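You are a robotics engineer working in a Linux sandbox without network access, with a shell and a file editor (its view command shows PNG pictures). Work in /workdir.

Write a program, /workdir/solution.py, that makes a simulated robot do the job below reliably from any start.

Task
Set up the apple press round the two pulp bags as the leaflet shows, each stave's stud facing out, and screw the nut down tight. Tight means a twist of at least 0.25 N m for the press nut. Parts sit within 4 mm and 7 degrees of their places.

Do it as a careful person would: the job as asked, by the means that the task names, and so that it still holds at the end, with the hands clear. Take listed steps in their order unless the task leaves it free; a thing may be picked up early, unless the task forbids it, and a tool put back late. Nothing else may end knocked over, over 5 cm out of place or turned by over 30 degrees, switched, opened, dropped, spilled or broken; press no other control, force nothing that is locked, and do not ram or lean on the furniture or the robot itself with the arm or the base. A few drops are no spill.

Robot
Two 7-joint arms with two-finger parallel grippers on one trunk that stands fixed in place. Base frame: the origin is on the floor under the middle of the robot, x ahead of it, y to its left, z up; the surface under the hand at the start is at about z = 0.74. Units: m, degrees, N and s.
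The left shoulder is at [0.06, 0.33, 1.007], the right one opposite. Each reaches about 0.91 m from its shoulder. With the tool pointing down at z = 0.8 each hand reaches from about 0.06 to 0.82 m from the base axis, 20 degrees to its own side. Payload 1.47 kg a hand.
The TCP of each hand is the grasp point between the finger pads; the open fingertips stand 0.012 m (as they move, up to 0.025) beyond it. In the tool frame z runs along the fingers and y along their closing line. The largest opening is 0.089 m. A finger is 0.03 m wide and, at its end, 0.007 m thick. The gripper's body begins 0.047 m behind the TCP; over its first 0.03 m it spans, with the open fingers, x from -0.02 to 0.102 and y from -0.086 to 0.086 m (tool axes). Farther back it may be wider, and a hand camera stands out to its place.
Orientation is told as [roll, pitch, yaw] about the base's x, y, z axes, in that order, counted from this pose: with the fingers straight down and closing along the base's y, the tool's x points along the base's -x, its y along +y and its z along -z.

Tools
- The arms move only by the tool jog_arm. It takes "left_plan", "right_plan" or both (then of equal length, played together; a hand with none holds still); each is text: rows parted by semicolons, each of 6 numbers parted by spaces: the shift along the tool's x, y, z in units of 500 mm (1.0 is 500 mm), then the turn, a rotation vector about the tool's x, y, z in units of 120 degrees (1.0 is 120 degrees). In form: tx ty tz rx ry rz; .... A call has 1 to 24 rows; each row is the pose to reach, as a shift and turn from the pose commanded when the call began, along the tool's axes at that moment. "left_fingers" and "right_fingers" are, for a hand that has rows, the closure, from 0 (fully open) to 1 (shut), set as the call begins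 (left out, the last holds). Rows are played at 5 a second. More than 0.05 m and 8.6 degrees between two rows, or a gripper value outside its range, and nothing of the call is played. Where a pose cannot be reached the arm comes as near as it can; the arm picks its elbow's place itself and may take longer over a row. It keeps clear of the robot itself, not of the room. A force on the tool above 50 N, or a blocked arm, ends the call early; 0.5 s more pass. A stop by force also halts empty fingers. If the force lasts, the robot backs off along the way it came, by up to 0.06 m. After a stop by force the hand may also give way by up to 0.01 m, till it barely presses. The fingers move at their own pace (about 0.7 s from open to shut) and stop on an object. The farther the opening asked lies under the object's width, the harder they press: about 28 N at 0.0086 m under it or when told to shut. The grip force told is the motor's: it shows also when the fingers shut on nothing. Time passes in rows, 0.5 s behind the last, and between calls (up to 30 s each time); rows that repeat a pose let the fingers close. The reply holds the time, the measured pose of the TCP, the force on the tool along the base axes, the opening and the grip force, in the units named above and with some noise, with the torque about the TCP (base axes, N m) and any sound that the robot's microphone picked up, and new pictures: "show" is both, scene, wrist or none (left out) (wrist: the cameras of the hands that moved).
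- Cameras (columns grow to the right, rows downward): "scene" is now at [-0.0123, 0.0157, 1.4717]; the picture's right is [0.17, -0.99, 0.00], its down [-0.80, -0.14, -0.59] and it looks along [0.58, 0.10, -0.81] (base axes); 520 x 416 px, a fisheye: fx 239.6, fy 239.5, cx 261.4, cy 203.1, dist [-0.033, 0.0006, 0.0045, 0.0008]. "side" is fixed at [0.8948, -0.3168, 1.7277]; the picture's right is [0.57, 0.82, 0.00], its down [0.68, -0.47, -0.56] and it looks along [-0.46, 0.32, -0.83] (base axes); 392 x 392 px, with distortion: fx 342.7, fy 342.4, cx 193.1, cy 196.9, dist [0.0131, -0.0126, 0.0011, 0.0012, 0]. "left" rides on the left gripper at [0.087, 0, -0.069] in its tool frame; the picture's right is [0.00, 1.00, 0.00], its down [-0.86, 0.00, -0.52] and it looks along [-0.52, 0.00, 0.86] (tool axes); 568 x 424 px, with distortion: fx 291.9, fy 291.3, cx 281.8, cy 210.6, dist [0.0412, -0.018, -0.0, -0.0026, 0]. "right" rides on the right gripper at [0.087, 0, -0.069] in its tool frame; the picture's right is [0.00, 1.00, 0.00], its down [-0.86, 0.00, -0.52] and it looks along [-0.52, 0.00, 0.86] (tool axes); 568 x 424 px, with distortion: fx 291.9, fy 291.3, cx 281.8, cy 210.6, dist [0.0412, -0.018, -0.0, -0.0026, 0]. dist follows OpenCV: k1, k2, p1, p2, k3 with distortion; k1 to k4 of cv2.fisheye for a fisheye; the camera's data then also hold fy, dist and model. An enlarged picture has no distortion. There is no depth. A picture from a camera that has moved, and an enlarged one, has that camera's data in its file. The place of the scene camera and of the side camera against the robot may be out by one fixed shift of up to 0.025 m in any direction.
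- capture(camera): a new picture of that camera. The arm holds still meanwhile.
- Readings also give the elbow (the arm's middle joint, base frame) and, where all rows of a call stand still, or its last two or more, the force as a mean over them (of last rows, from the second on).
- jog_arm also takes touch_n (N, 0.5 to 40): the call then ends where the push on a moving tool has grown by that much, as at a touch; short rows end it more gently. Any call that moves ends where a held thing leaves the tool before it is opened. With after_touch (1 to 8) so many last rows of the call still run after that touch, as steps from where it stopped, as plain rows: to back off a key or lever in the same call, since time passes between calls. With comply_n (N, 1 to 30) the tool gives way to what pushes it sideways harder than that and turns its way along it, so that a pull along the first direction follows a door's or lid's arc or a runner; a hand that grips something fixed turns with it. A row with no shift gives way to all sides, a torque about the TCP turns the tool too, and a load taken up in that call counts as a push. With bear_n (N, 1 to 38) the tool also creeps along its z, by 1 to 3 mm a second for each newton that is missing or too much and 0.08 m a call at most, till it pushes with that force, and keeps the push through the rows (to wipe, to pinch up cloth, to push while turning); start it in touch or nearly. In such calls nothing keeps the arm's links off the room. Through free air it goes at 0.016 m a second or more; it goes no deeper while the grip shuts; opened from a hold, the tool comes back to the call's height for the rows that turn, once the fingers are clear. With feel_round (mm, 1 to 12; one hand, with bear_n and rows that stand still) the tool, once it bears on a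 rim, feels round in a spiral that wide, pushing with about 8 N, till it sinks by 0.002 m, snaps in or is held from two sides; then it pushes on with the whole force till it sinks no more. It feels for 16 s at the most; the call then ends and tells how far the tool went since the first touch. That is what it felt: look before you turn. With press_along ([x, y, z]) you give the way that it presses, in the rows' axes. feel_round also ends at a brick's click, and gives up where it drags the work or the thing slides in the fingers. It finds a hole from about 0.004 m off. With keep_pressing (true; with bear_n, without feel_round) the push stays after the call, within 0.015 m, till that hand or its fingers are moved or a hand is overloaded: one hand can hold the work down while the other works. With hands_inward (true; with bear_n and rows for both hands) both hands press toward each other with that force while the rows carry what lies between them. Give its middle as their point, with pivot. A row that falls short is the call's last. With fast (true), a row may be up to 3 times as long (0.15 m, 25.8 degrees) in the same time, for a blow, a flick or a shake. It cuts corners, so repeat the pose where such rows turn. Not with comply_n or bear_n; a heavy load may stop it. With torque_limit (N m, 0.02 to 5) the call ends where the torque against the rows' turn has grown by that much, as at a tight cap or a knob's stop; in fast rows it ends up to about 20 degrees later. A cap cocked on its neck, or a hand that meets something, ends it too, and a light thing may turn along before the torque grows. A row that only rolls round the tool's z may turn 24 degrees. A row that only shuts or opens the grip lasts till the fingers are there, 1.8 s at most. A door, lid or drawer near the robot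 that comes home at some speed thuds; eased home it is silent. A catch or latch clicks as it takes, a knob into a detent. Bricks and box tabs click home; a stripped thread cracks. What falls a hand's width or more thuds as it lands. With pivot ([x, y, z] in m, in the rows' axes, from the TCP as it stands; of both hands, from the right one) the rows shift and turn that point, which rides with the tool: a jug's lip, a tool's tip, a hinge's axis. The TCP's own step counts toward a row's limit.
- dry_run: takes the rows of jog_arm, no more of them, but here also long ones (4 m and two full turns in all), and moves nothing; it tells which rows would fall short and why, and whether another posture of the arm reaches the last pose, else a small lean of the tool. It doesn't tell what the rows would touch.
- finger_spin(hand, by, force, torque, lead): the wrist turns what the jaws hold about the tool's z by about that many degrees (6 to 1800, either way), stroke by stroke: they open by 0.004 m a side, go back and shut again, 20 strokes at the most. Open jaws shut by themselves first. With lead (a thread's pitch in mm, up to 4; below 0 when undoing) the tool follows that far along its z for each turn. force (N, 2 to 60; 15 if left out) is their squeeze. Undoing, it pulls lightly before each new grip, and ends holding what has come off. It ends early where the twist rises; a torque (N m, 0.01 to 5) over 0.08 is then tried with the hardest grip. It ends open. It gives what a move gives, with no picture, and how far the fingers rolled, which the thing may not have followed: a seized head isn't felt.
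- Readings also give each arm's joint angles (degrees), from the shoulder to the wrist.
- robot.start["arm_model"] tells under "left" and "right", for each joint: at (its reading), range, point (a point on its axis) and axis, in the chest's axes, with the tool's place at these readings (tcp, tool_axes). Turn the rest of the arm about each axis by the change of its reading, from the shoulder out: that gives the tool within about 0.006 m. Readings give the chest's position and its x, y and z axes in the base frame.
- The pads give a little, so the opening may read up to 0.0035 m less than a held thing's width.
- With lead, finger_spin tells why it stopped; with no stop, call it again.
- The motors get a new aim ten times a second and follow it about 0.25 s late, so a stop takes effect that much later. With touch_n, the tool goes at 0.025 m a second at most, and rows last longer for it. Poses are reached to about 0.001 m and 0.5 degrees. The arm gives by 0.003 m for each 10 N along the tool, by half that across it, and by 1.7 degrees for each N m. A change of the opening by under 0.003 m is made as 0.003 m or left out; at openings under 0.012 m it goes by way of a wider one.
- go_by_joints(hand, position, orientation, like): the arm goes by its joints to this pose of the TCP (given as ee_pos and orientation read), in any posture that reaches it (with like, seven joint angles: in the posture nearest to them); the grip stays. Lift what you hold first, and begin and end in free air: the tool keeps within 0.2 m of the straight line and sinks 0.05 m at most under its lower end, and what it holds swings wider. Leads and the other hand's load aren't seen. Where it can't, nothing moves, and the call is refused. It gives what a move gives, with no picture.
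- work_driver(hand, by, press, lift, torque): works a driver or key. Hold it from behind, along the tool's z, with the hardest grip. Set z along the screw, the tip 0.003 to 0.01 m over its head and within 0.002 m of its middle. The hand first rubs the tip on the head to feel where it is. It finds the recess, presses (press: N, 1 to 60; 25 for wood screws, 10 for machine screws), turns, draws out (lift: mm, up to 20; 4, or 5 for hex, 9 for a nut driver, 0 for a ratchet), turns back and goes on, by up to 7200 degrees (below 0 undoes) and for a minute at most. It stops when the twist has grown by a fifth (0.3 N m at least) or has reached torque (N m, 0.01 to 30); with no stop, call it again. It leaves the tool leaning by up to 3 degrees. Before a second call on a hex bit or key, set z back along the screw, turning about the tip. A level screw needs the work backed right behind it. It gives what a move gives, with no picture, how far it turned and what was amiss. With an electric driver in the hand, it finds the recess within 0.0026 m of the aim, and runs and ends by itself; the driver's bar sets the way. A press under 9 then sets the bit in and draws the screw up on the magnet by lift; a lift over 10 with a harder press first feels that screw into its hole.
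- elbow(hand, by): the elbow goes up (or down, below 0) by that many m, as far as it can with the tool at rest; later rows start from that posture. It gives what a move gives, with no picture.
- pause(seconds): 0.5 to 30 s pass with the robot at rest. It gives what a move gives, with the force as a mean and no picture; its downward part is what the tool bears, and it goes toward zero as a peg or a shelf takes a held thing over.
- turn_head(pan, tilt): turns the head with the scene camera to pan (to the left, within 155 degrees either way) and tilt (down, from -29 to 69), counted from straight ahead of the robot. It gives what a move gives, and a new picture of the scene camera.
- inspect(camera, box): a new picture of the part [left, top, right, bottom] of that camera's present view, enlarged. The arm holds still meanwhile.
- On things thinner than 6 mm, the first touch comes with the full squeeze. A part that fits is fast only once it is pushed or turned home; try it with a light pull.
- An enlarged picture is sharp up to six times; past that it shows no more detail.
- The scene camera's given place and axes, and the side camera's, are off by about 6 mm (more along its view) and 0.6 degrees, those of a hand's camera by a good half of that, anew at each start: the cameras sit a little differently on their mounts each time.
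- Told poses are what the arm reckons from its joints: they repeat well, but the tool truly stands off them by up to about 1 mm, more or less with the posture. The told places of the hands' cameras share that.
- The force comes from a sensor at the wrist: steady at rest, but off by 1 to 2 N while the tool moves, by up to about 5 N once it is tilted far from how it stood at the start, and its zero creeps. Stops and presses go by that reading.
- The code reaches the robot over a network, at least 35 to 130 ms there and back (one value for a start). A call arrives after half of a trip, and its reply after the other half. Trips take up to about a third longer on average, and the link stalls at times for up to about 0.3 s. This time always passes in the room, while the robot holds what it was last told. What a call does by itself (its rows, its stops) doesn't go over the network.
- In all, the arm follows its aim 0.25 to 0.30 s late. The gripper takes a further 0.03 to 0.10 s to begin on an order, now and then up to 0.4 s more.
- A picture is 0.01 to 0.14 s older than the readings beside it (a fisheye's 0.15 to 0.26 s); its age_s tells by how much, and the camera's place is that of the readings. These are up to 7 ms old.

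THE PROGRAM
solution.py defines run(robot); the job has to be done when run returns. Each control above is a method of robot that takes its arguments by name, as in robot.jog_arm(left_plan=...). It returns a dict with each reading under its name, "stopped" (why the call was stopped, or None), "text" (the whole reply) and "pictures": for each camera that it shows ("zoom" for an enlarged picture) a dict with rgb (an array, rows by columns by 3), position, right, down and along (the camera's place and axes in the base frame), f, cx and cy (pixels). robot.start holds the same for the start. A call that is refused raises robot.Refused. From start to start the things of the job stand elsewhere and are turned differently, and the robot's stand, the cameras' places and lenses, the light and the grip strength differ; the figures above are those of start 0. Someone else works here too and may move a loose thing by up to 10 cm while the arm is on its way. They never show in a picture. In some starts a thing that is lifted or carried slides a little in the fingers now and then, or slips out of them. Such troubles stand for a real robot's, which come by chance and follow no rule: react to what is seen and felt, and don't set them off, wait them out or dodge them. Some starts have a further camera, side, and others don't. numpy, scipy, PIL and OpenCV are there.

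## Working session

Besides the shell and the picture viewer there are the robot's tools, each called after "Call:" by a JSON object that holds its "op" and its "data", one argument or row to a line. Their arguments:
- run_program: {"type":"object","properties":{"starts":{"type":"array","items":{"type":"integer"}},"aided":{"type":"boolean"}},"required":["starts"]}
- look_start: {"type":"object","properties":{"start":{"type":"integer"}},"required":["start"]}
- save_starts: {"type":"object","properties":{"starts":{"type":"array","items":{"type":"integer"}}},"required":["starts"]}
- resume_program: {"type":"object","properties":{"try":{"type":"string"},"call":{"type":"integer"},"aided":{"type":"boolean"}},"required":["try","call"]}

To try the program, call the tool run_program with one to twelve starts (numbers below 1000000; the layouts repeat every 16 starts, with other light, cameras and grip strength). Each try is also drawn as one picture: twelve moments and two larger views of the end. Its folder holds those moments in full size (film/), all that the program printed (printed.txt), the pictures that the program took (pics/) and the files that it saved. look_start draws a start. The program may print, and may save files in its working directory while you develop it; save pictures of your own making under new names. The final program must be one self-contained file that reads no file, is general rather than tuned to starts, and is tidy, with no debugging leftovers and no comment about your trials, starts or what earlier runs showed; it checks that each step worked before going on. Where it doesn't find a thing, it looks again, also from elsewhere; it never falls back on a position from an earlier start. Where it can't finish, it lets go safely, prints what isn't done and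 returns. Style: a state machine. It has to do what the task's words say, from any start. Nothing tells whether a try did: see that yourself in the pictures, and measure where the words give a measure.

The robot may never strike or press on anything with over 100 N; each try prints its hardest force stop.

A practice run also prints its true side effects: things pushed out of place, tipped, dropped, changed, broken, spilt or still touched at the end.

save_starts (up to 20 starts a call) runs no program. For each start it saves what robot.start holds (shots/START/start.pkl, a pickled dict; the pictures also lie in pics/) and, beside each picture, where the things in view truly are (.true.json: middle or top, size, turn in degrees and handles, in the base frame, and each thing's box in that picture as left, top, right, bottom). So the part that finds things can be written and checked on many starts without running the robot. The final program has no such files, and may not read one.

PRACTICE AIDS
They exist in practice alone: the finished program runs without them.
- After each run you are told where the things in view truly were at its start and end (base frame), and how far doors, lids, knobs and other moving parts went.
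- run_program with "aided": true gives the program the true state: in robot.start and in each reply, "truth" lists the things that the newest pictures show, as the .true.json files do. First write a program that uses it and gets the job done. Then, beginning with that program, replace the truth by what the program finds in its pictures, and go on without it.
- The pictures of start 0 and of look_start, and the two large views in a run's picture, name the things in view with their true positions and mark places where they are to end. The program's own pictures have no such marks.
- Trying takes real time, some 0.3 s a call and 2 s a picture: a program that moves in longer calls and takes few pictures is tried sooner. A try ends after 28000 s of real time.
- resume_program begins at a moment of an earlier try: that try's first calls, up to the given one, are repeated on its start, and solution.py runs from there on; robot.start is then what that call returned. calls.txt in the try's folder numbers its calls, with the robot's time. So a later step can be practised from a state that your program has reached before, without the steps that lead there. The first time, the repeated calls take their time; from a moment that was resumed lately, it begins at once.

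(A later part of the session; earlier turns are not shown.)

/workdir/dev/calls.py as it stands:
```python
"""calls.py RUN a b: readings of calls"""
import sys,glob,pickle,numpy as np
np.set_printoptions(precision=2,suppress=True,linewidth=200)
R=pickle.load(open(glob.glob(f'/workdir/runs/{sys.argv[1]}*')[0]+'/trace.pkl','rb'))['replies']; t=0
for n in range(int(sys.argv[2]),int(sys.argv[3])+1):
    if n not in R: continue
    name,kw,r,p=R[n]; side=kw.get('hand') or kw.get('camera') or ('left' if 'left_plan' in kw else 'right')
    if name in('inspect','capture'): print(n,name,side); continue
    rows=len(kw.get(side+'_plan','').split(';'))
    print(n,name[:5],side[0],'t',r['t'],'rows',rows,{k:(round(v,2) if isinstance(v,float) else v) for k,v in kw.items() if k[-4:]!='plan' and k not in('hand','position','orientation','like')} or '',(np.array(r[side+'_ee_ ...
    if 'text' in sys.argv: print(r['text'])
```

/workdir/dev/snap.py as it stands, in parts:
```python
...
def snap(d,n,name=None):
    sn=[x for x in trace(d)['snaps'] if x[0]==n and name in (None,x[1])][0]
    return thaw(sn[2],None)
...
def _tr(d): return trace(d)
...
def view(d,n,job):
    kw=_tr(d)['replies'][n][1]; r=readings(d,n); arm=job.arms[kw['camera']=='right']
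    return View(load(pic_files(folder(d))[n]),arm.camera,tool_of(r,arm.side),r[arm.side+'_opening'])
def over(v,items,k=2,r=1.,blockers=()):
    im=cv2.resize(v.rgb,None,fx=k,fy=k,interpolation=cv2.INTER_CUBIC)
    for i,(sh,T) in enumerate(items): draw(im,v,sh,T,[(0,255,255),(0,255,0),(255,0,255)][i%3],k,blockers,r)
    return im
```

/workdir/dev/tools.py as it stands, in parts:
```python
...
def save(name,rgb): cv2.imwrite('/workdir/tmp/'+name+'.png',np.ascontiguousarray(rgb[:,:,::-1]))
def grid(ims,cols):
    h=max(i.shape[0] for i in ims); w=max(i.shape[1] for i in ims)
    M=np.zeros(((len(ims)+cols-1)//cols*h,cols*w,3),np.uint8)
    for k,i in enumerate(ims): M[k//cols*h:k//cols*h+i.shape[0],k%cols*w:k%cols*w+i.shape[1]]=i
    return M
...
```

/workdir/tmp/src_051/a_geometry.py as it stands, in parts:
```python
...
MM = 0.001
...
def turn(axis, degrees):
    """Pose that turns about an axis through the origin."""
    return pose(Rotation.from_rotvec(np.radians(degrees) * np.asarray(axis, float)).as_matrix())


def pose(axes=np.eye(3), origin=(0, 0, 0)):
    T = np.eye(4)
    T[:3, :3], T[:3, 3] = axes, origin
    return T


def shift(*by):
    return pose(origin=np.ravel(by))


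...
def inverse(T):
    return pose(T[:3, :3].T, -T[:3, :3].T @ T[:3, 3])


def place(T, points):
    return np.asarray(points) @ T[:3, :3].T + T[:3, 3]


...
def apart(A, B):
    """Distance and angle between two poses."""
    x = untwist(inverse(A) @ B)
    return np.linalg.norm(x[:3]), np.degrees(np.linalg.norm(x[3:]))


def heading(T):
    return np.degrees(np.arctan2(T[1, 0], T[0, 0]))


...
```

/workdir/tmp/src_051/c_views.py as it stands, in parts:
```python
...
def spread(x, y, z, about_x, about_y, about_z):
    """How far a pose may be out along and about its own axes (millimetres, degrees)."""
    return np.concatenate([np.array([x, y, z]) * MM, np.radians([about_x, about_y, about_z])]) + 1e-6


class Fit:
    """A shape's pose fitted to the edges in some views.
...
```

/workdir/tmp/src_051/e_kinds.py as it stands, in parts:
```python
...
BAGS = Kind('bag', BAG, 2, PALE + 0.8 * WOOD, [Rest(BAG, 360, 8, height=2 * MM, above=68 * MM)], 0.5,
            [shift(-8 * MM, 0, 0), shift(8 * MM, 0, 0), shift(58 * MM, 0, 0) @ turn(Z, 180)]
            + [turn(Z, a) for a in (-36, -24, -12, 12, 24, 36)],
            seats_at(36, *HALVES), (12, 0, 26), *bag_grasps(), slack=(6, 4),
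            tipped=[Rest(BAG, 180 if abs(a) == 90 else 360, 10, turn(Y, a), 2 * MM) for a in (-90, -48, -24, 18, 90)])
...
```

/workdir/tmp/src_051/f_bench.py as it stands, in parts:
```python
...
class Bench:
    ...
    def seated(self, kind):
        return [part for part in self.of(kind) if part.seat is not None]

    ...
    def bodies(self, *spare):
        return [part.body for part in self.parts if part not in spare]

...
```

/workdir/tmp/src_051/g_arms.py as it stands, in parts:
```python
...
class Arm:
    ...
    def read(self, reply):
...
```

```bash
cd /workdir; sed -n 1,213p src/f_bench.py; cat src/e_kinds.py
```

```text
# ---------------------------------------------------------------- what is known of the bench

MARGINS = 0.12, 0.04, -0.08
NUDGES = level(np.vstack([circle(9, 6), circle(16, 6, 30)]), 0) * MM
BRASS, WASHED_OUT, STUD_ROLLS = 0.38, 230, (-29.5, 29.5)
STUD_PROBES = STUD + MM * np.vstack([level(circle(radius, 6), x)[:, [2, 0, 1]]
                                     for x in (-1.5, 0, 1.5, 2.5) for radius in (1, 2.4)])


class Setback(Exception):
    """A step did not work out."""


class Part:
    """A thing on the bench, in a hand or in its seat."""

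    def __init__(self, kind, T):
        self.kind, self.shape, self.pose = kind, kind.shape, T
        self.seat, self.stud_seen = None, False

    @property
    def middle(self):
        return place(self.pose, self.shape.middle)

    @property
    def body(self):
        return self.shape, self.pose


def overlaps(shape, T, others):
    """Whether a good bit of the shape would lie inside other things."""
    core = place(T, shape.core)
    return sum((other.distance(place(inverse(U), core)) < 0).sum() for other, U in others) > 0.1 * len(core)


def sunk_in(solids, T, others):
    """How deep solids would lie in the bench or in other things."""
    return -gap(solids, T, others, min(0, place(T, solids.corners)[:, 2].min() - TABLE))


def rolled_on_stud(T):
    """The two ways for a stave that lies about level to rest on its stud and one long edge."""
    along = T[:3, 2] * [1, 1, 0]
    poses = [frame(T[:3, 3], np.cross(Z, along), along) @ turn(Z, a) for a in STUD_ROLLS if abs(T[2, 2]) < 0.3]
    return [raised(U, TABLE - place(U, BOARD.corners)[:, 2].min()) for U in poses]


def stud_marks(T, views, blockers):
    """How much like brass the spot for a stave's stud looks, in the views that show it and not in a glare."""
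    points, marks = place(T, STUD_PROBES), []
    for view in views:
        rgb = sample(view.smooth, view.project(points)[0][None])
        rgb = rgb[:, view.shows(points, 3, [*blockers, (BOARD, T)]) & (rgb[0, :, 1] < WASHED_OUT)]
        if rgb.shape[1] >= 12:
            red, yellow, _ = relative_tones(view, rgb, 0.2)
            marks.append(np.percentile(yellow - 1.2 * red, 60))
    return marks


def lacks_stud(T, views, blockers=()):
    """Whether the spot for a stave's stud is in sight, and no view shows brass there."""
    return max(stud_marks(T, views, blockers), default=BRASS) < BRASS


def find_stud(stave, views, blockers, resting=True):
    """Turns a stave's pose so that its stud is where the views show it, or else where it is likeliest.

    A stave that rests on its stud has that end a little higher.
    """
    twins = np.array([stave.pose @ twin for twin in STAVE_TWINS])
    marks = np.array([np.median(stud_marks(T, views, blockers) or np.nan) for T in twins])
    odds = 4 * twins[:, 2, 2] - twins[:, 2, 0] if resting and not stave.stud_seen else np.array([3, 0, 1, 2])
    limit = np.fmax.reduce(marks - 0.2, initial=BRASS)
    best = np.argmax(odds + 20 * (marks > limit) - 20 * (marks < limit))
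    stave.stud_seen = (marks > limit).sum() == 1 or (stave.stud_seen and best == 0)
    stave.pose = twins[best]


def has_slid(before, fit, view):
    """Whether a stave that is seen edge-on shows its ends or its stud elsewhere than they were taken to be."""
    foot = np.linalg.norm(place(fit.pose - before, -STAVE_HALF * Z))
    return foot > 3.5 * MM or fit.found[0] < 0.75 * fit.due[0] or lacks_stud(fit.pose, [view])


class Bench:
    """The parts found so far."""

    def __init__(self):
        self.press = Part(BASES, on_table(0.5, 0, 0))
        self.parts, self.vacated, self.dropped = [self.press], [], np.eye(4)

    def of(self, kind):
        return [part for part in self.parts if part.kind is kind]

    def loose(self, kind):
        return [part for part in self.of(kind) if part.seat is None]

    def seated(self, kind):
        return [part for part in self.of(kind) if part.seat is not None]

    def is_on_press(self, point):
        return np.linalg.norm((point - self.press.pose[:3, 3])[:2]) < 0.1 and point[2] > TABLE + PRESS_FLOOR

    def strays(self):
        """The parts that are on the press but not in a seat."""
        return [part for part in self.parts if part.seat is None and part.kind.grasps and self.is_on_press(part.middle)]

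    def missing(self, kind):
        return kind.count - len(self.of(kind))

    def bodies(self, *spare):
        return [part.body for part in self.parts if part not in spare]

    def neighbours(self, parts):
        """The loose parts of other kinds that lie near any of these."""
        return [other for other in self.parts if other.seat is None and other.kind.grasps and other not in parts
                and gap(*other.body, [part.body for part in parts], 0.04) < 0.04]

    def move_press(self, T):
        """Takes a new pose for the press, and for all that sits on it."""
        change, self.press.pose = T @ inverse(self.press.pose), T
        for part in self.parts:
            if part.seat is not None:
                part.pose = change @ part.pose

    def fit(self, kind, guesses, views, *spare):
        """The best fit of a resting part from any of the guesses, tried against its lookalikes.

        Height and tilt are fitted only where they are open, and from more than one view.
        """
        middle = place(guesses[0], kind.shape.middle)
        views = best_views(views, middle, 6) or views
        is_open = kind is STAVES or bool(kind.grasps) and (self.is_on_press(middle) or guesses[0][2, 2] < 0.99)
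        free = is_open and len(views) > 1
        allowed = spread(8, 6, 6, 6, 10, 12) if free else spread(6, 6, 1, 0.3, 0.3, 8)
        lookalikes = [*kind.lookalikes, *(STAVE_ROLLS if free and kind is STAVES else ())]
        blockers, racks = self.bodies(*spare), [rack.body for rack in self.of(RACKS) if kind.grasps]

        def best(poses):
            fits = [Fit(kind.shape, T, views, allowed, (6, 4, 2.5, 1.5), blockers, own=free) for T in poses]
            for fit in fits:
                fit.cover = coverage(kind.shape, fit.pose, kind.colour, views, blockers, racks)
                if kind.grasps and fit.quality > 0.5 * kind.sure:
                    fit.cover *= np.clip(2 - sunk_in(kind.rests[0].shape, fit.pose, blockers) / (3.5 * MM), 0, 1)
            return favouring(fits[0], fits[1:], 0.05 * (len(views) == 1))
        fit, merit = best(guesses), 0
        while lookalikes and fit.quality > 0.5 * kind.sure and fit.merit > merit + 0.05:
            rolled = rolled_on_stud(fit.pose) if kind is STAVES else []
            fit, merit = best([fit.pose, *(fit.pose @ change for change in lookalikes), *rolled]), fit.merit
        if kind is STAVES:
            fit.pose = raised(fit.pose, sunk_in(BOARD, fit.pose, ()))
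        return fit

    def fit_on_spindle(self, nut, views):
        """The best fit of the nut at any height and turn on the spindle's thread."""
        guesses = [raised(self.press.pose, height * MM) @ T for height in (190, 196, 202) for T in turns(20, 180)]
        fits = [Fit(NUT, T, views, spread(2, 2, 3, 1, 1, 10), blockers=self.bodies(nut)) for T in guesses]
        fit = max(fits, key=lambda fit: fit.quality)
        fit.cover = coverage(NUT, fit.pose, RED, views, self.bodies(nut))
        return fit

    def search(self, kind, guesses, views, effort):
        """Adds what the views show of the missing parts of a kind. More effort tries more, and asks less."""
        fits = []
        for poses in guesses:
            taken = [(kind.shape, fit.pose) for fit in fits if fit.convinces(kind.sure + MARGINS[0])]
            if len(taken) < self.missing(kind) + 1 and not overlaps(kind.shape, poses[0], taken):
                nudged = [shift(by) @ poses[0] for by in NUDGES[:6 * effort]]
                fits.append(self.fit(kind, poses[:4 + 4 * effort] + nudged, views))
        for fit in sorted(fits, key=lambda fit: -fit.merit):
            good = fit.convinces(kind.sure + MARGINS[effort])
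            if good and self.missing(kind) and not overlaps(kind.shape, fit.pose, self.bodies()):
                self.add(Part(kind, fit.pose), views)

    def add(self, part, views):
        """Takes in a new-found part. A bag's ends look alike; it is taken to have tipped the shorter way."""
        if part.kind is STAVES:
            find_stud(part, views, self.bodies())
        if part.kind is BAGS:
            twins = [part.pose @ twin for twin in BAG_TWINS]
            part.pose = max(twins, key=lambda T: 2 * round(T[2, 2]) + T[:3, 1] @ self.dropped[:3, 1])
        self.parts.append(part)

    def drop(self, part):
        self.parts.remove(part)
        self.dropped = part.pose

    def find_press(self, views):
        """Looks for the press base where it was, then all over; its sockets leave ten turns, its spout tells which."""
        before = self.press.pose
        fit = self.fit(BASES, [before], views, self.press)
        if not fit.convinces(BASES.sure):
            space = Space(views, (0.25, -0.45), (0.85, 0.45), RED, ())
            bowl, round_it = np.vstack([circle(radius, 48) for radius in (80, 95)]), circle(110, 64)
            likeness = space.likeness(level(bowl, 45) * MM, level(round_it, 50) * MM)
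            spot = space.low[:2] + CELL * np.array(np.unravel_index(likeness.argmax(), likeness.shape))
            self.move_press(on_table(*spot, heading(before)))
            guesses = [on_table(*spot + by * MM, yaw) for by in (0, *circle(8, 6)) for yaw in (-12, 0, 12)]
            fit = self.fit(BASES, guesses, views, self.press)
        if not fit.convinces(0.45):
            self.move_press(before)
            raise Setback('the press base is not in sight')
        self.move_press(max((fit.pose @ T for T in turns(36)), key=lambda T: coverage(SPOUT, T, RED, views, ())))

    def press_as_shown(self, view, hands=()):
        """The press's pose as a near view shows it; None if that shows it to have been moved."""
        fit = press_fit(self.press.pose, view, self.bodies(self.press) + list(hands))
        if fit.quality > BASES.sure:
            return fit.pose
        return self.press.pose if fit.count < 60 else None



# ---------------------------------------------------------------- the kinds of things

class Grasp:
    """A way to hold a part, from where the fingertips' middle goes (millimetres, in the part's frame).

    The fingers may stop short of that by up to `short`; `cost` tells how much other grasps are preferred.
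    As they shut, they turn the part by `roll` about its z axis.
    """

    def __init__(self, tip, closing, way, width, short, cost, roll):
        self.width, self.short, self.cost, self.roll = width * MM, short * MM, cost, turn(Z, roll)
        self.pose = self.roll @ frame(np.multiply(tip, MM), closing, way) @ shift(0, 0, -fingertip(self.width))


def grasps(tip, closing, way, width, lean=0, short=0, cost=0.0, roll=0):
    """A grasp that leans about its closing line, with the hand either way round."""
    way = turn(closing, lean)[:3, :3] @ way
    return [Grasp(tip, side * closing, way, width, short, cost + abs(lean) / 60, roll) for side in (1, -1)]


def stave_grasps():
    """By the faces at the top end, as a stave is set in; the same at the bottom end; and all other ways."""
    setting, reverse = (
        joined(*[grasps((0, side * aside, end * (56 - depth)), X, -end * Z, 10, side * end * lean,
                        cost=abs(lean - 21) / 40)
                 for side in (1, -1) for lean, depth, aside in ((21, 18, 4), (28, 17, 6), (16, 16, 0), (36, 11, 6))])
        for end in (1, -1))
    for grasp in setting + reverse:
        seen_end_on = inverse(grasp.pose)[0, 3] < 0
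        grasp.cost += 1.2 * seen_end_on
    flat = joined(*[grasps((face * (6.5 - abs(lean) / 5), 0, z), Y, face * X, 30, lean, 6, abs(z + 4) / 25)
                    for face in (1, -1) for z in (-4, 4, -12, 12, -22, 22, -34, 34, -46, 46)
                    for lean in (0, 14, -14, 28, -28) if abs(z) < 40 or face * lean * z <= 0])
    on_edge = joined(*[grasps((0, edge * 8, z), X, edge * Y, 10, lean, 6, 0.3)
                       for edge in (1, -1) for z in (-4, -22, -40) for lean in (0, 25, -25)])
    steep = joined(*[grasps((0, 0, z), Y, face * X, 30, lean, 0, 0.2 + abs(z + 8) / 25)
                     for face in (1, -1) for z in (-8, -24, -40, 30) for lean in (45, -45, 65, -65)])
    askew = joined(*[grasps((face * (4 - abs(lean) / 5), 0, z), Y, face * X, 30, lean, 3, 1 + abs(z + 4) / 25, roll)
                     for face in (1, -1) for z in (-4, 14, -22, 36, -40)
                     for lean in (0, 14, -14) for roll in (14, -14)])
    return setting, reverse, flat + on_edge + steep + askew


def bag_grasps():
    """From the top, as a bag is set in; and by top and bottom, for a bag that has tipped over."""
    setting = joined(*[grasps((30, side * aside, 56), X, -Z, 38, -side * lean, cost=(aside - 24) / 10)
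                       for side in (1, -1) for aside in (24, 26) for lean in (10, 22)])
    lying = joined(*[grasps((x - face * lean / 5, side * 23, 40), Z, face * X, 80, -side * face * lean, 6)
                     for x, face in ((40, 1), (14, -1)) for side in (1, -1) for lean in (0, 20)])
    return setting, lying


def hoop_grasps():
    """By an ear, as near to the ring as can be: the hoop's weight all but turns it in the fingers."""
    return joined(*[grasps((0, side * out, 1.5 + abs(lean) / 4), X, -Z, 18, lean, 2, abs(lean) / 15)
                    for side in (1, -1) for lean, out in ((0, 89.3), (15, 91), (-15, 91))])


def plate_grasps():
    return joined(*[grasps((x, 0, z), Y, -Z, 68, lean, cost=cost) for x, z, lean, cost in (
        (19, 27, 12, 0), (19, 30, 0, 0.3), (16, 30, 12, 0.4), (17, 31, 24, 0.4), (17, 33, -12, 0.8))])


def bridge_grasps():
    return joined(*[grasps((0, y, 7 + abs(lean) / 5), X, -Z, 40, lean, 6, abs(y) / 30)
                    for y in (0, 20, -20, 36, -36) for lean in (0, 20, -20)])


def corner_grasps(closings, width, short):
    """With the fingers' corners, the hand leaning well aside: to get a small part out from beside the press."""
    return joined(*[grasps(1.3 * Z + 15 * np.sign(lean) * place(turn(closing, lean), np.cross(Z, closing)),
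                           closing, -Z, width, lean, short, 1)
                    for closing in closings for lean in (25, -25, 40, -40, 55, -55)])


def turns(step, span=360):
    return [turn(Z, a) for a in range(0, span, step)]


class Kind:
    """What all parts of one kind have in common.

    `rests` are the ways they may lie, and `tipped` more such ways after a fall. `sure` is the quality of a
    fit that leaves no doubt, and `lookalikes` are small changes of pose that a fit may have missed. `seats`
    lists their places on the press, each in all its turns. A part is lined up at `entry` from its seat, in
    its own frame, and then goes straight down, held by one of the `setting` grasps; on its way it is measured
    at the `halts` over the entry. `slack` is the room to leave at each open finger, and `stances` are the ways
    to put a part down. A part that stops less than `leeway` over its seat slips in by itself, and the fingers
    need no room for the last `drop` of the way. It is carried at `speed` at the most.
    """

    def __init__(self, name, shape, count, colour, rests, sure=0.6, lookalikes=(), seats=(), entry=(0, 0, 0),
                 setting=(), other=(), slack=(4.5, 3, 2), stances=(np.eye(4),), leeway=4, drop=0, halts=(0,),
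                 speed=np.inf, tipped=()):
        self.name, self.shape, self.count, self.colour, self.rests = name, shape, count, colour, rests
        self.sure, self.lookalikes, self.seats, self.entry = sure, lookalikes, seats, np.multiply(entry, MM)
        self.setting, self.grasps, self.slack = setting, [*setting, *other], np.multiply(slack, MM)
        self.stances, self.leeway, self.drop = stances, leeway * MM, drop * MM
        self.halts, self.speed, self.tipped = np.multiply(halts, MM), speed, tipped


def seats_at(height, *groups):
    return [[raised(T, height * MM) for T in group] for group in groups]


STAVE_RESTS = [Rest(BOARD, 180, 7.5, turn(Y, 90), height * MM) for height in (3, 16)] + [
    Rest(BOARD, 360, 7.5 if slope < 40 else 15, turn(Y, 90 - slope), 2 * MM) for slope in (10, 20, 32, 48, 70)] + [
    Rest(BOARD, 180, 15), Rest(BOARD, 180, 7.5, turn(X, 90))]
STAVE_ROLLS = [shift(x * MM, 0, 0) for x in (-9, 9)] + [turn(Z, a) for a in (-25, 25, 90)]
STAVE_TWINS = [np.eye(4), turn(X, 180), turn(Y, 180), turn(Z, 180)]
STAVE_TOPS, STAVE_BOTTOMS, STAVE_SIDES = stave_grasps()
BAG_TWINS = [np.eye(4), shift(0, 0, 80 * MM) @ turn(X, 180)]
HALVES = [turn(Z, 90)], [turn(Z, -90)]

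BASES = Kind('press base', PRESS, 1, RED, (), lookalikes=turns(6, 36))
LEAFLETS = Kind('leaflet', LEAFLET, 1, WHITE, [Rest(LEAFLET, 90, 2, before=30 * MM)], 0.55,
                [shift(x * MM, y * MM, 0) for x in (-10, 0, 10) for y in (-45, -30, -15, 0, 15, 30, 45)])
RACKS = Kind('rack', RACK, 2, PALE + 0.6 * WOOD, [Rest(RACK, 180, 4, above=20 * MM)],
             lookalikes=[shift(0, y * MM, 0) for y in (-48, -20, -10, 10, 20, 48)]
             + [shift(x * MM, 0, 0) for x in (-16, -8, 8, 16)])
TRAYS = Kind('tray', TRAY, 1, WHITE, [Rest(TRAY, 180, 6, above=6 * MM)], 0.58,
             [turn(Z, 90)] + [shift(*by * MM, 0) for by in circle(10, 6)])
BAGS = Kind('bag', BAG, 2, PALE + 0.8 * WOOD, [Rest(BAG, 360, 8, height=2 * MM, above=68 * MM)], 0.5,
            [shift(-8 * MM, 0, 0), shift(8 * MM, 0, 0), shift(58 * MM, 0, 0) @ turn(Z, 180)]
            + [turn(Z, a) for a in (-36, -24, -12, 12, 24, 36)],
            seats_at(36, *HALVES), (12, 0, 26), *bag_grasps(), slack=(6, 4),
            tipped=[Rest(BAG, 180 if abs(a) == 90 else 360, 10, turn(Y, a), 2 * MM) for a in (-90, -48, -24, 18, 90)])
STAVES = Kind('stave', STAVE, 10, WOOD, STAVE_RESTS, 0.62,
              [shift(0, 0, z * MM) for z in (-18, -9, 9, 18)],
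              seats_at(92, *[[turn(Z, a) @ shift(SOCKET_RADIUS, 0, 0)] for a in SOCKET_ANGLES]), (22, 0, 28),
              STAVE_TOPS, STAVE_BOTTOMS + STAVE_SIDES, stances=[turn(Y, a) for a in range(0, 360, 90)], leeway=11)
HOOPS = Kind('hoop', HOOP, 1, GREY, [Rest(HOOP, 180, 6)], 0.55, turns(10, 180), seats_at(123, turns(180)),
             (0, 0, 45), hoop_grasps(), leeway=8, halts=(90, 0), speed=0.06)
PLATES = Kind('half plate', PLATE, 2, WOOD, [Rest(PLATE, 360, 10)], 0.6, [shift(60 * MM, 0, 0) @ turn(Z, 180)],
              seats_at(116, *HALVES), (14, 0, 42), plate_grasps())
BRIDGES = Kind('bridge', BRIDGE, 1, PALE + 0.5 * WOOD, [Rest(BRIDGE, 180, 7.5)], 0.6, (),
               seats_at(158, turns(180)), (0, 0, 62), bridge_grasps())
WASHERS = Kind('washer', WASHER, 1, WHITE, [Rest(WASHER, 1, 1)], 0.55, (), seats_at(182, turns(30)), (0, 0, 38),
               joined(*[grasps((0, 0, 1.3), T[:3, 0], -Z, 36, short=2) for T in turns(20, 180)]),
               corner_grasps([T[:3, 0] for T in turns(30, 180)], 36, 1), leeway=13, drop=6)
NUTS = Kind('nut', NUT, 1, RED, [Rest(NUT, 180, 12)], 0.55, turns(30, 180), seats_at(203, turns(30)),
            (0, 0, 17), grasps((0, 0, 4), X, -Z, 30, short=6) + grasps((0, 0, 6), Y, -Z, 58, short=4, cost=1),
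            corner_grasps([X], 30, 6) + corner_grasps([Y], 58, 2))
KINDS = BASES, LEAFLETS, RACKS, BAGS, TRAYS, BRIDGES, HOOPS, WASHERS, NUTS, PLATES, STAVES

# The kinds that go from hand to hand, each with the grasps to take it by if no setting grasp is free.
PASSED = {STAVES: STAVE_BOTTOMS, BAGS: []}

# The leaflet's steps: a kind of part, and the seats to fill with it.
STEPS = [(BAGS, (0, 1)), (STAVES, range(5)), (STAVES, range(5, 10)), (HOOPS, (0,)), (PLATES, (0, 1)),
         (BRIDGES, (0,)), (WASHERS, (0,)), (NUTS, (0,))]
```

```bash
cd /workdir; cat dev/snap.py; cat dev/pics.py; python3 dev/calls.py 053_start600 190 214 | cut -c1-260
```

```text
"""helpers to look into a snapshot: job=snap('tmp/mock/16',66,'seat')"""
import sys,os; sys.path.insert(0,'/workdir/dev')
exec(compile(open('/workdir/dev/lib.py').read(),'/workdir/dev/lib.py','exec'))
exec(compile(open('/workdir/dev/dev_run.py').read(),'/workdir/dev/dev_run.py','exec'))
def note(*a): print(*[round(float(x),3) if isinstance(x,(float,np.floating)) else x for x in a])
def folder(d): return d if os.path.isdir(d) else glob.glob(f'/workdir/runs/{d}*')[0]
def trace(d): return pickle.load(open(folder(d)+'/trace.pkl','rb'))
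def snap(d,n,name=None):
    sn=[x for x in trace(d)['snaps'] if x[0]==n and name in (None,x[1])][0]
    return thaw(sn[2],None)
from tools import pic_files
@functools.cache
def _tr(d): return trace(d)
def readings(d,n):
    R=_tr(d)['replies']
    while 'left_opening' not in R[n][2]: n-=1
    return R[n][2]
def view(d,n,job):
    kw=_tr(d)['replies'][n][1]; r=readings(d,n); arm=job.arms[kw['camera']=='right']
    return View(load(pic_files(folder(d))[n]),arm.camera,tool_of(r,arm.side),r[arm.side+'_opening'])
def over(v,items,k=2,r=1.,blockers=()):
    im=cv2.resize(v.rgb,None,fx=k,fy=k,interpolation=cv2.INTER_CUBIC)
    for i,(sh,T) in enumerate(items): draw(im,v,sh,T,[(0,255,255),(0,255,0),(255,0,255)][i%3],k,blockers,r)
    return im
"""pics.py RUN n n-n... [cols=3] [k=scale]: montage of a run's pictures (by call number) into tmp/a.png"""
import sys,glob; sys.path.insert(0,'/workdir/dev')
from tools import *
d=glob.glob(f'/workdir/runs/{sys.argv[1]}*')[0]; cols=3; ims=[]; k=1; fs=pic_files(d)
for a in sys.argv[2:]:
    if a.startswith('cols='): cols=int(a[5:]); continue
    if a.startswith('k='): k=float(a[2:]); continue
    lo,hi=(list(map(int,a.split('-')))*2)[:2]
    for n,f in fs.items():
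        if lo<=n<=hi:
            im=load(f)['rgb']; im=cv2.resize(im,None,fx=k,fy=k,interpolation=cv2.INTER_AREA) if k!=1 else im
            cv2.putText(im,str(n),(5,20),0,.6,(0,255,255),2); ims.append(im)
save('a',grid(ims,min(cols,len(ims))))
190 jog_a l t 406.0 rows 15 {'touch_n': 6} [450.6 226.7 823.6] [   0.  -10. -180.] F [0.3 0.4 0.2] M [-0.06  0.04  0.02] w 0.05 
191 jog_a l t 408.0 rows 1 {'left_fingers': 1.0} [450.2 227.6 823.9] [   0.    -9.9 -180. ] F [ 0.5 -0.4  0.6] M [-0.1  -0.05  0.03] w 0.0372 
192 jog_a l t 410.7 rows 10  [450.3 227.8 943.3] [   0.    -9.8 -180. ] F [ 0.1  0.6 -1.8] M [-0.08 -0.06  0.01] w 0.0372 
193 go_by l t 413.9 rows 1  [ 563.8   -6.9 1062.3] [   0.    -9.8 -180. ] F [-0.1  0.2 -1.1] M [-0.04 -0.11  0.01] w 0.0372 
194 jog_a l t 417.2 rows 13  [562.8  -6.3 882. ] [   0.    -9.9 -180. ] F [ 0.   0.5 -1.8] M [-0.06 -0.07  0.02] w 0.036 
195 inspect left
196 jog_a l t 419.8 rows 5  [567.2 -19.8 882. ] [   0.3  -13.8 -179. ] F [-0.1  0.6 -1.7] M [-0.08 -0.1   0.03] w 0.036 
197 jog_a l t 422.0 rows 9 {'touch_n': 5} [567.6 -19.9 861.1] [   0.2  -13.7 -179.5] F [-0.1  0.6 -1.3] M [-0.06 -0.11  0.02] w 0.036 stopped in row 8 (left hand): the force on the tool changed 
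198 jog_a l t 423.8 rows 6  [567.  -20.8 881.8] [   0.2  -14.  -179.5] F [ 0.1  0.6 -1.7] M [-0.07 -0.08  0.02] w 0.036 
199 pause r t 424.9 rows 1 {'seconds': 0.5} [ 333.1 -533.1 1077.6] [ -9.7  20.9 175.8] F [ 0.2 -0.3  0. ] M [0.05 0.05 0.03] w 0.0887 
200 jog_a l t 427.9 rows 6  [552.   -4.6 903.2] [   0.2  -14.  -179.5] F [ 0.2  0.4 -1.8] M [-0.05 -0.06  0.02] w 0.036 
201 jog_a l t 430.8 rows 11  [ 551.9   -5.7 1053. ] [   0.2  -14.  -179.5] F [ 0.1  0.7 -1.8] M [-0.09 -0.08  0.04] w 0.036 
202 jog_a l t 436.7 rows 24  [ 503.9  -92.1 1060.9] [ -0.1 -13.6   2.5] F [ 0.3 -0.7 -2.3] M [0.09 0.11 0.03] w 0.036 
203 jog_a l t 438.1 rows 4  [ 502.7  -93.3 1061. ] [  0.3 -13.9   0.6] F [ 0.4 -0.4 -2.3] M [0.06 0.13 0.04] w 0.036 
204 jog_a l t 441.4 rows 13  [504.3 -92.9 881.3] [  0.3 -13.9   0.6] F [ 0.6 -0.4 -2.3] M [0.05 0.15 0.03] w 0.036 
205 inspect left
206 jog_a l t 443.5 rows 5  [503.2 -80.3 882.9] [  0.1 -11.6   0.5] F [ 0.6 -0.3 -2.2] M [0.03 0.16 0.02] w 0.036 
207 jog_a l t 445.9 rows 9 {'touch_n': 5} [503.4 -81.5 856.1] [  0.  -11.6   0.3] F [ 0.4 -1.9 -2. ] M [-0.03  0.13 -0.09] w 0.036 stopped in row 9 (left hand): the force on the tool changed 
208 jog_a l t 446.9 rows 1 {'left_fingers': 0.46} [504.2 -80.6 856.2] [  0.  -11.6   0.8] F [ 0.8 -0.2 -0.2] M [0.02 0.11 0.01] w 0.048 
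209 jog_a l t 449.8 rows 11  [ 504.8  -81.  1006. ] [  0.  -11.6   0.8] F [ 0.6 -0.4 -0.1] M [0.06 0.08 0.02] w 0.048 
210 inspect left
211 go_by l t 456.0 rows 1  [ 498.8  -25.6 1026.2] [-2.  -6.8 43.6] F [ 0.3 -0.1  0. ] M [0.03 0.04 0.02] w 0.048 
212 go_by l t 459.0 rows 1  [448.4 144.1 881.9] [   0.   -10.1 -179.5] F [0.7 0.8 0.3] M [-0.1   0.1   0.02] w 0.048 
213 inspect left
214 jog_a l t 463.0 rows 15 {'touch_n': 6} [448.9 143.5 823.1] [  -0.4  -10.  -179.5] F [0.6 0.6 0.4] M [-0.08  0.07  0.03] w 0.048 
```

```bash
cd /workdir; cat > tmp/q.py <<'E'
exec(open('dev/snap.py').read())
d='053_start600'
print([(x[0],x[1]) for x in _tr(d)['snaps'] if 186<=x[0]<=225])
job=snap(d,210,None) if any(x[0]==210 for x in _tr(d)['snaps']) else snap(d,211,None)
b=job.bench
bag=b.seated(BAGS)[0]
ims=[]
for n in (205,210):
    v=view(d,n,job)
    if n==210:
        for a in (-12,-8,-4,0,4,8,12):
            about=shift(bag.shape.middle)@turn(Z,a)@shift(-np.array(bag.shape.middle))
            f=Fit(bag.shape,bag.pose@about,[v],spread(3,3,3,3,3,5),blockers=b.bodies(bag))
            rel=inverse(bag.pose)@f.pose
            print(a,round(f.quality,3),np.round(apart(f.pose,bag.pose)[1],1),np.round(heading(rel),1),np.round((place(f.pose,bag.shape.middle)-bag.middle)/MM,1))
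        f=Fit(bag.shape,bag.pose,[v],spread(3,3,3,3,3,5),blockers=b.bodies(bag))
        ims.append(over(v,[(bag.shape,bag.pose),(bag.shape,f.pose)],k=1.5))
        ims.append(cv2.resize(v.rgb,None,fx=1.5,fy=1.5))
save('a',grid(ims,2))
E
python3 tmp/q.py
```

```text
[(186, 'choose'), (186, 'look'), (189, 'pick'), (192, 'carry'), (192, 'line_up'), (195, 'seat'), (198, 'recover'), (201, 'carry'), (201, 'line_up'), (205, 'seat'), (209, 'verify'), (210, 'choose'), (210, 'look'), (213, 'pick'), (216, 'carry'), (216, 'line_up'), (219, 'seat'), (223, 'verify'), (224, 'choose'), (224, 'look')]
-12 0.325 13.6 -13.4 [-0.4  0.3 -0.8]
-8 0.381 7.5 -7.4 [-0.4 -2.   0.7]
-4 0.431 3.1 -2.7 [-0.9 -0.3 -3.1]
0 0.486 1.1 0.1 [-1.7 -0.9 -1.2]
4 0.604 6.8 6.7 [ 0.5 -0.5  0.1]
8 0.618 6.8 6.8 [-0.  -0.5  0.7]
12 0.627 6.9 6.9 [-1.9 -1.2  2.6]
```

View /workdir/tmp/a.png

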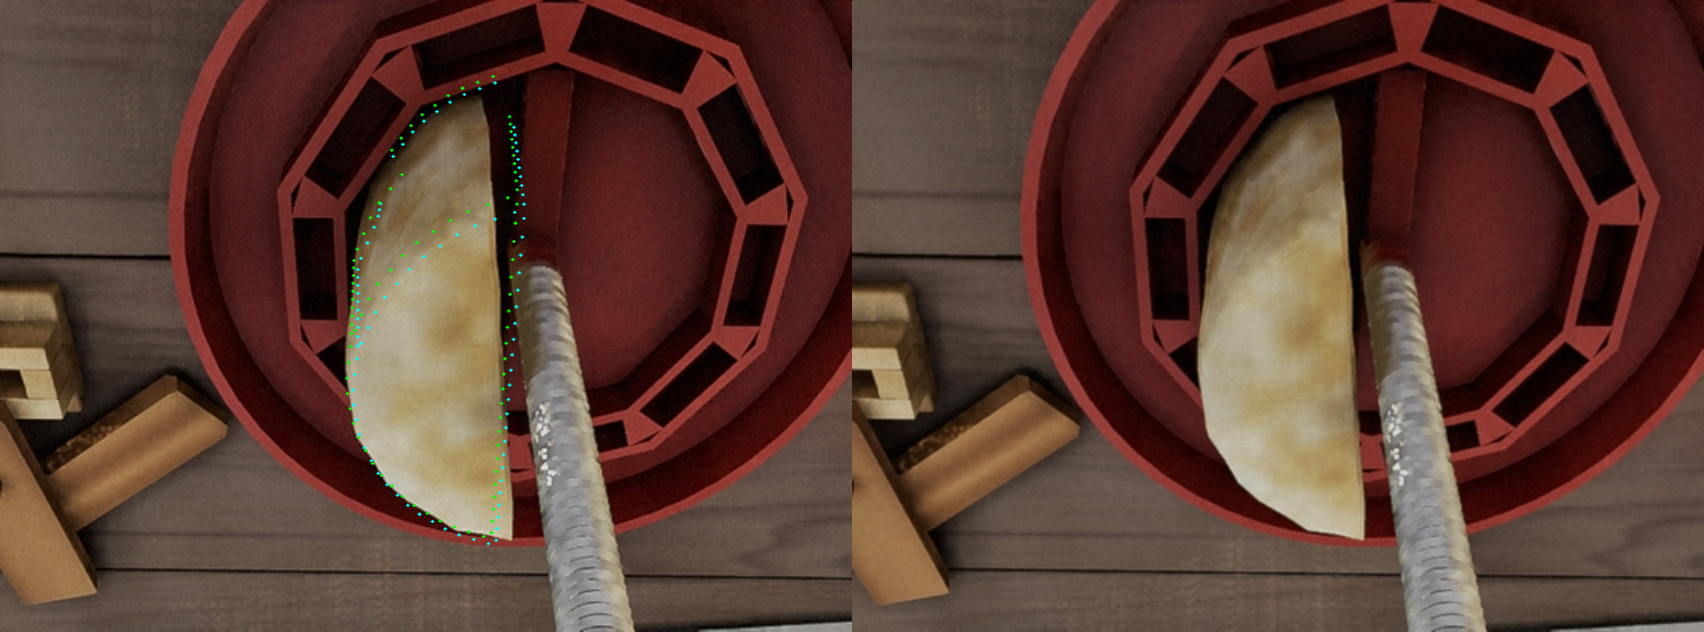

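```bash
cd /workdir; grep -n "def measure_load" -A32 src/g_arms.py; grep -n "^class Fit" -A95 src/c_views.py; grep -n "def favouring" -A8 src/*.py; grep -n "^BAG\b" -B2 -A6 src/b_models.py
```

```text
464:    def measure_load(self, *views):
465-        """Fits how the held part sits in the fingers, in which it may have slid or turned."""
466-        part, closing = self.held, abs(self.hold[1, :3])
467-        allowed = spread(*4 - 3.2 * closing, *1.5 + 7 * closing)
468-        blockers = self.bench.bodies(part) + [self.body] * (views[-1].camera is not self.camera)
469-
470-        def fitted(guesses, allowed):
471-            return [Fit(part.shape, T, views, allowed, blockers=blockers, play=0.15) for T in guesses]
472-        fit, = fitted([part.pose], allowed)
473-        if fit.quality < part.kind.sure + 0.2:
474-            ways = [-Z] if points_down(self.tool, 25) else [-Z, self.tool[:3, 2]]
475-            slid = [shift(by * way) @ self.tool @ T @ self.hold for way in ways for by in SLIDES for T in TWISTS]
476-            fit = favouring(fit, fitted(slid, allowed), 0.08)
477-        if fit.quality < part.kind.sure + (0.2 if part.kind is STAVES and closing[1] > 0.8 else 0.05):
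478-            fit = favouring(fit, fitted([fit.pose @ change for change in ASKEW], spread(4, 4, 4, 8, 8, 8)), 0.1)
479-        if fit.quality < part.kind.sure - 0.1:
480-            raise Setback(f'the {part.kind.name} cannot be made out in the {self.side} hand')
481-        part.pose = fit.pose
482-        self.take(part, self.width)
483-        return fit
484-
485-    @property
486-    def is_home(self):
487-        return min(apart(self.tool, T)[0] for T in (self.home, self.aside)) < 0.11
488-
489-    def make_way(self, tool):
490-        """Goes home, or farther aside if the other hand is to work well over on this arm's side."""
491-        if self.sign * tool[1, 3] > 0.2:
492-            with contextlib.suppress(NoWay):
493-                self.travel([self.aside])
494-        self.go_home()
495-
496-    def go_home(self):
157:class Fit:
158-    """A shape's pose fitted to the edges in some views.
159-
160-    `due` counts the edge points to be seen along each of the shape's axes, and `found` those that were.
161-    `cover` is for the share of the shape that has the right colour. The `allowed` spread is along the
162-    shape's own axes, or else along the bench's. Each view may be shifted by some `play`, as its arm stands off.
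163-    """
164-
165-    def __init__(self, shape, guess, views, allowed, reaches=(4, 2.5, 1.5, 1), blockers=(), play=0.5, own=True):
166-        self.pose, self.cover, self.found, self.due = guess, 0.0, np.zeros(3), np.zeros(3)
167-        slips, axes = np.zeros((len(views), 3)), adjoint(np.eye(4) if own else pose(guess[:3, :3].T))
168-        for k, reach in enumerate([*reaches, reaches[-1]]):
169-            if k in (0, len(reaches) - 1):
170-                seen = [visible_edges(shape, self.pose, view, blockers) for view in views]
171-            used = [i for i in range(len(views)) if seen[i].sum() > 3]
172-            if not used:
173-                return
174-            matches = [Match(shape, self.pose @ shift(slips[i]), views[i], reach * MM, seen[i]) for i in used]
175-            maps = np.tile(axes @ np.eye(6, 6 + slips.size), (len(used), 1, 1))
176-            for A, i in zip(maps, used):
177-                A[:3, 6 + 3 * i:9 + 3 * i] = np.eye(3)
178-            spreads = np.concatenate([allowed, np.full(slips.size, play * MM)])
179-            towards = np.concatenate([untwist(inverse(self.pose) @ guess) @ axes, -slips.ravel()])
180-            x = solve_matches(matches, maps, spreads, towards)
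181-            self.pose = self.pose @ twist(axes @ x[:6])
182-            slips += x[6:].reshape(-1, 3)
183-        for match in matches:
184-            self.found += np.bincount(match.directions, match.agreement, 3)
185-            self.due += np.bincount(match.directions, minlength=3)
186-
187-    @property
188-    def count(self):
189-        return self.due.sum()
190-
191-    @property
192-    def quality(self):
193-        return self.found.sum() / (self.count + 8)
194-
195-    @property
196-    def merit(self):
197-        return self.quality + self.cover
198-
199-    def convinces(self, quality):
200-        return self.quality > quality and self.cover > (0.2 if self.quality > quality + 0.1 else 0.4)
201-
202-
203-def favouring(fit, others, bonus):
204-    """The best fit, where the others have to beat the first by a bonus."""
205-    return max([fit, *others], key=lambda other: other.merit + bonus * (other is fit))
206-
207-
208-def adjoint(T):
209-    """Matrix that takes a twist in the frame T to the frame that T is given in."""
210-    A = np.kron(np.eye(2), T[:3, :3])
211-    A[:3, 3:] = np.cross(T[:3, 3], T[:3, :3].T).T
212-    return A
213-
214-
215-def press_fit(guess, view, blockers=()):
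216-    """The press as one view shows it. Its edges run close together, so this starts from all round the guess."""
217-    fits = []
218-    for by in level(np.vstack([(0, 0), circle(4, 6), circle(8, 12)]), 0) * MM:
219-        fits.append(Fit(PRESS, shift(by) @ guess, [view], spread(2, 2, 0.5, 0.01, 0.01, 1), (2.5, 2, 1.5, 1), blockers))
220-        if fits[-1].quality > 0.7:
221-            break
222-    return max(fits, key=lambda fit: fit.quality)
223-
224-
225-def calibrate(press, views):
226-    """Fits the cameras' mounts by the open fingers, and then together with the press's pose."""
227-    cameras = list(dict.fromkeys(view.camera for view in views))
228-    spreads = np.concatenate([spread(10, 10, 0.3, 0.02, 0.02, 5),
229-                              np.tile(spread(4, 4, 4, 0.4, 0.4, 0.4), len(cameras)),
230-                              np.tile(spread(0.5, 0.5, 0.5, 0.05, 0.05, 0.05), len(views))])
231-    press = guess = on_table(*press[:2, 3], heading(press))
232-    state = np.zeros((len(spreads) // 6, 6))
233-    mounts, slips = state[1:1 + len(cameras)], state[1 + len(cameras):]
234-    for camera in cameras:
235-        camera.mount = camera.told
236-    for step, reach in enumerate((8, 6, 4, 3, 2, 1.5, 1.5, 1, 1, 1, 1, 1)):
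237-        if step in (5, 9):
238-            slips[:] = [untwist(inverse(press) @ press_fit(press, view).pose) for view in views]
239-        matches, maps = [], []
240-        for i, view in enumerate(views):
241-            shown = [(FINGERTIPS, view.tool, []), (PRESS, press @ twist(slips[i]), [0, 1 + len(cameras) + i])]
242-            for shape, T, moves in shown[:1 + (step >= 5)]:
243-                seen = visible_edges(shape, T, view, ()) if moves else view.frames(place(T, shape.points), 5)
244-                if seen.sum() > 3:
245-                    blocks = np.zeros((len(state), 6, 6))
246-                    blocks[moves], blocks[1 + cameras.index(view.camera)] = np.eye(6), -adjoint(inverse(T) @ view.pose)
247-                    matches.append(Match(shape, T, view, reach * MM, seen))
248-                    maps.append(np.hstack(blocks))
249-        state += solve_matches(matches, maps, spreads, -state.ravel()).reshape(-1, 6)
250-        press = guess @ twist(state[0])
251-        for camera, change in zip(cameras, mounts):
252-            camera.mount = camera.told @ twist(change)
src/c_views.py:203:def favouring(fit, others, bonus):
src/c_views.py-204-    """The best fit, where the others have to beat the first by a bonus."""
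src/c_views.py-205-    return max([fit, *others], key=lambda other: other.merit + bonus * (other is fit))
src/c_views.py-206-
src/c_views.py-207-
src/c_views.py-208-def adjoint(T):
src/c_views.py-209-    """Matrix that takes a twist in the frame T to the frame that T is given in."""
src/c_views.py-210-    A = np.kron(np.eye(2), T[:3, :3])
src/c_views.py-211-    A[:3, 3:] = np.cross(T[:3, 3], T[:3, :3].T).T
80-PRESS, (STAVE, BOARD), HOOP, TRAY = press_shape(), stave_shape(), hoop_shape(), tray_shape()
81-SPOUT = plain(box(-126, -112, -12, 12, 32, 44))
82:BAG = plain(np.vstack([prism(segment(11, 37, 46.5), 0, 80), level(segment(11, 39, 49.5), 40)]))
83-PLATE = plain(prism(segment(9, 45, 53.2), 0, 12), box(19, 41, -34, 34, 12, 42), step=3)
84-BRIDGE = plain(box(-20, 20, -50, 50, 0, 24), also=rim_edges(circle(8, 16), 24, hole=True), step=3)
85-WASHER = plain(prism(circle(18, 32), 0, 10), also=rim_edges(circle(7.6, 16), 10, hole=True))
86-NUT = plain(prism(circle(15, 24), 0, 20.5), *(box(-4.6, 4.6, y * 13, y * 28.2, 6.2, 24.6) for y in (1, -1)),
87-            also=rim_edges(circle(7.4, 16), 20.5, hole=True), step=3)
88-RACK = plain(box(-14, 14, -125, 125, 8, 28), box(-24, 24, -125, 125, 0, 8), also=joined(
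```

```bash
cd /workdir; cat > tmp/q.py <<'E'
exec(open('dev/snap.py').read())
d='053_start600'
ims=[]
for n,st in ((189,'pick'),(195,'seat'),(205,'seat')):
    job=snap(d,n,st)
    v=view(d,n,job)
    part=job.plan.part
    ims.append(over(v,[(part.shape,part.pose)],k=1.1,r=1.))
save('a',grid(ims,3))
E
python3 tmp/q.py; grep -n "bag" runs/053_start600*/log.txt | head -30
```

```text
4:   found press:1 leafl:1 rack:2 bag:2 tray:1 bridg:1 hoop:1 washe:1 nut:1 half :2 stave:10 
61:   found press:1 leafl:1 rack:2 bag:2 tray:1 bridg:1 hoop:1 washe:0 nut:1 half :2 stave:10 MISSING washer
63:[186 t=369 cpu=125] LOOK Pick l bag at [420 227 783] tip [ 30 -28  80] z [-0.17  0.   -0.98] opening 0.05 way 2
64:   refit bag True q 0.591 c 0.934 n 91.0 [-0.4 -1.6  0.2  0.1  0.1 -0.2]
69:[192 t=411 cpu=126] LINE_UP Placing l bag at [422 227 903] tip [563 -19 857] z [-0.17 -0.   -0.99] opening 0.048 seat 0
70:   load bag  q 0.663 c 0.0 n 80.0 [ 1.7 -2.  -1.1 -4.1 -0.3 -0.5]
75:   SETBACK the bag stopped 6 mm over its seat
78:[201 t=431 cpu=128] LINE_UP Placing l bag at [ 520   -6 1014] tip [503 -81 855] z [ 0.24  0.01 -0.97] opening 0.048 seat 1
80:   load bag  q 0.612 c 0.0 n 88.0 [ 0.1  3.5  0.3  2.8 -0.   0.6]
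86:   seated bag True q 0.486 c 0.0 n 78.0 [ 0.4 -1.1 -0.8  0.9  0.7  0.1]
88:[210 t=450 cpu=133] LOOK Pick l bag at [420 143 783] tip [30 28 80] z [-0.17 -0.   -0.98] opening 0.05 way 2
89:   refit bag True q 0.611 c 0.969 n 91.0 [ 0.   0.6 -0.1 -0.   0.2  0.1]
94:[216 t=467 cpu=134] LINE_UP Placing l bag at [421 144 902] tip [507 -20 857] z [ 0.17 -0.   -0.99] opening 0.048 seat 0
95:   load bag  q 0.643 c 0.0 n 107.0 [ 0.3 -3.  -0.3 -3.3  0.7 -0.1]
101:   seated bag True q 0.613 c 0.0 n 87.0 [-0.4  0.8 -0.7  0.6  0.3 -0.3]
137:   found press:1 leafl:1 rack:2 bag:2 tray:1 bridg:1 hoop:1 washe:0 nut:1 half :2 stave:10 MISSING washer
259:   found press:1 leafl:1 rack:2 bag:2 tray:1 bridg:1 hoop:1 washe:0 nut:1 half :2 stave:10 MISSING washer
439:   found press:1 leafl:1 rack:2 bag:2 tray:1 bridg:1 hoop:1 washe:1 nut:1 half :2 stave:10 
```

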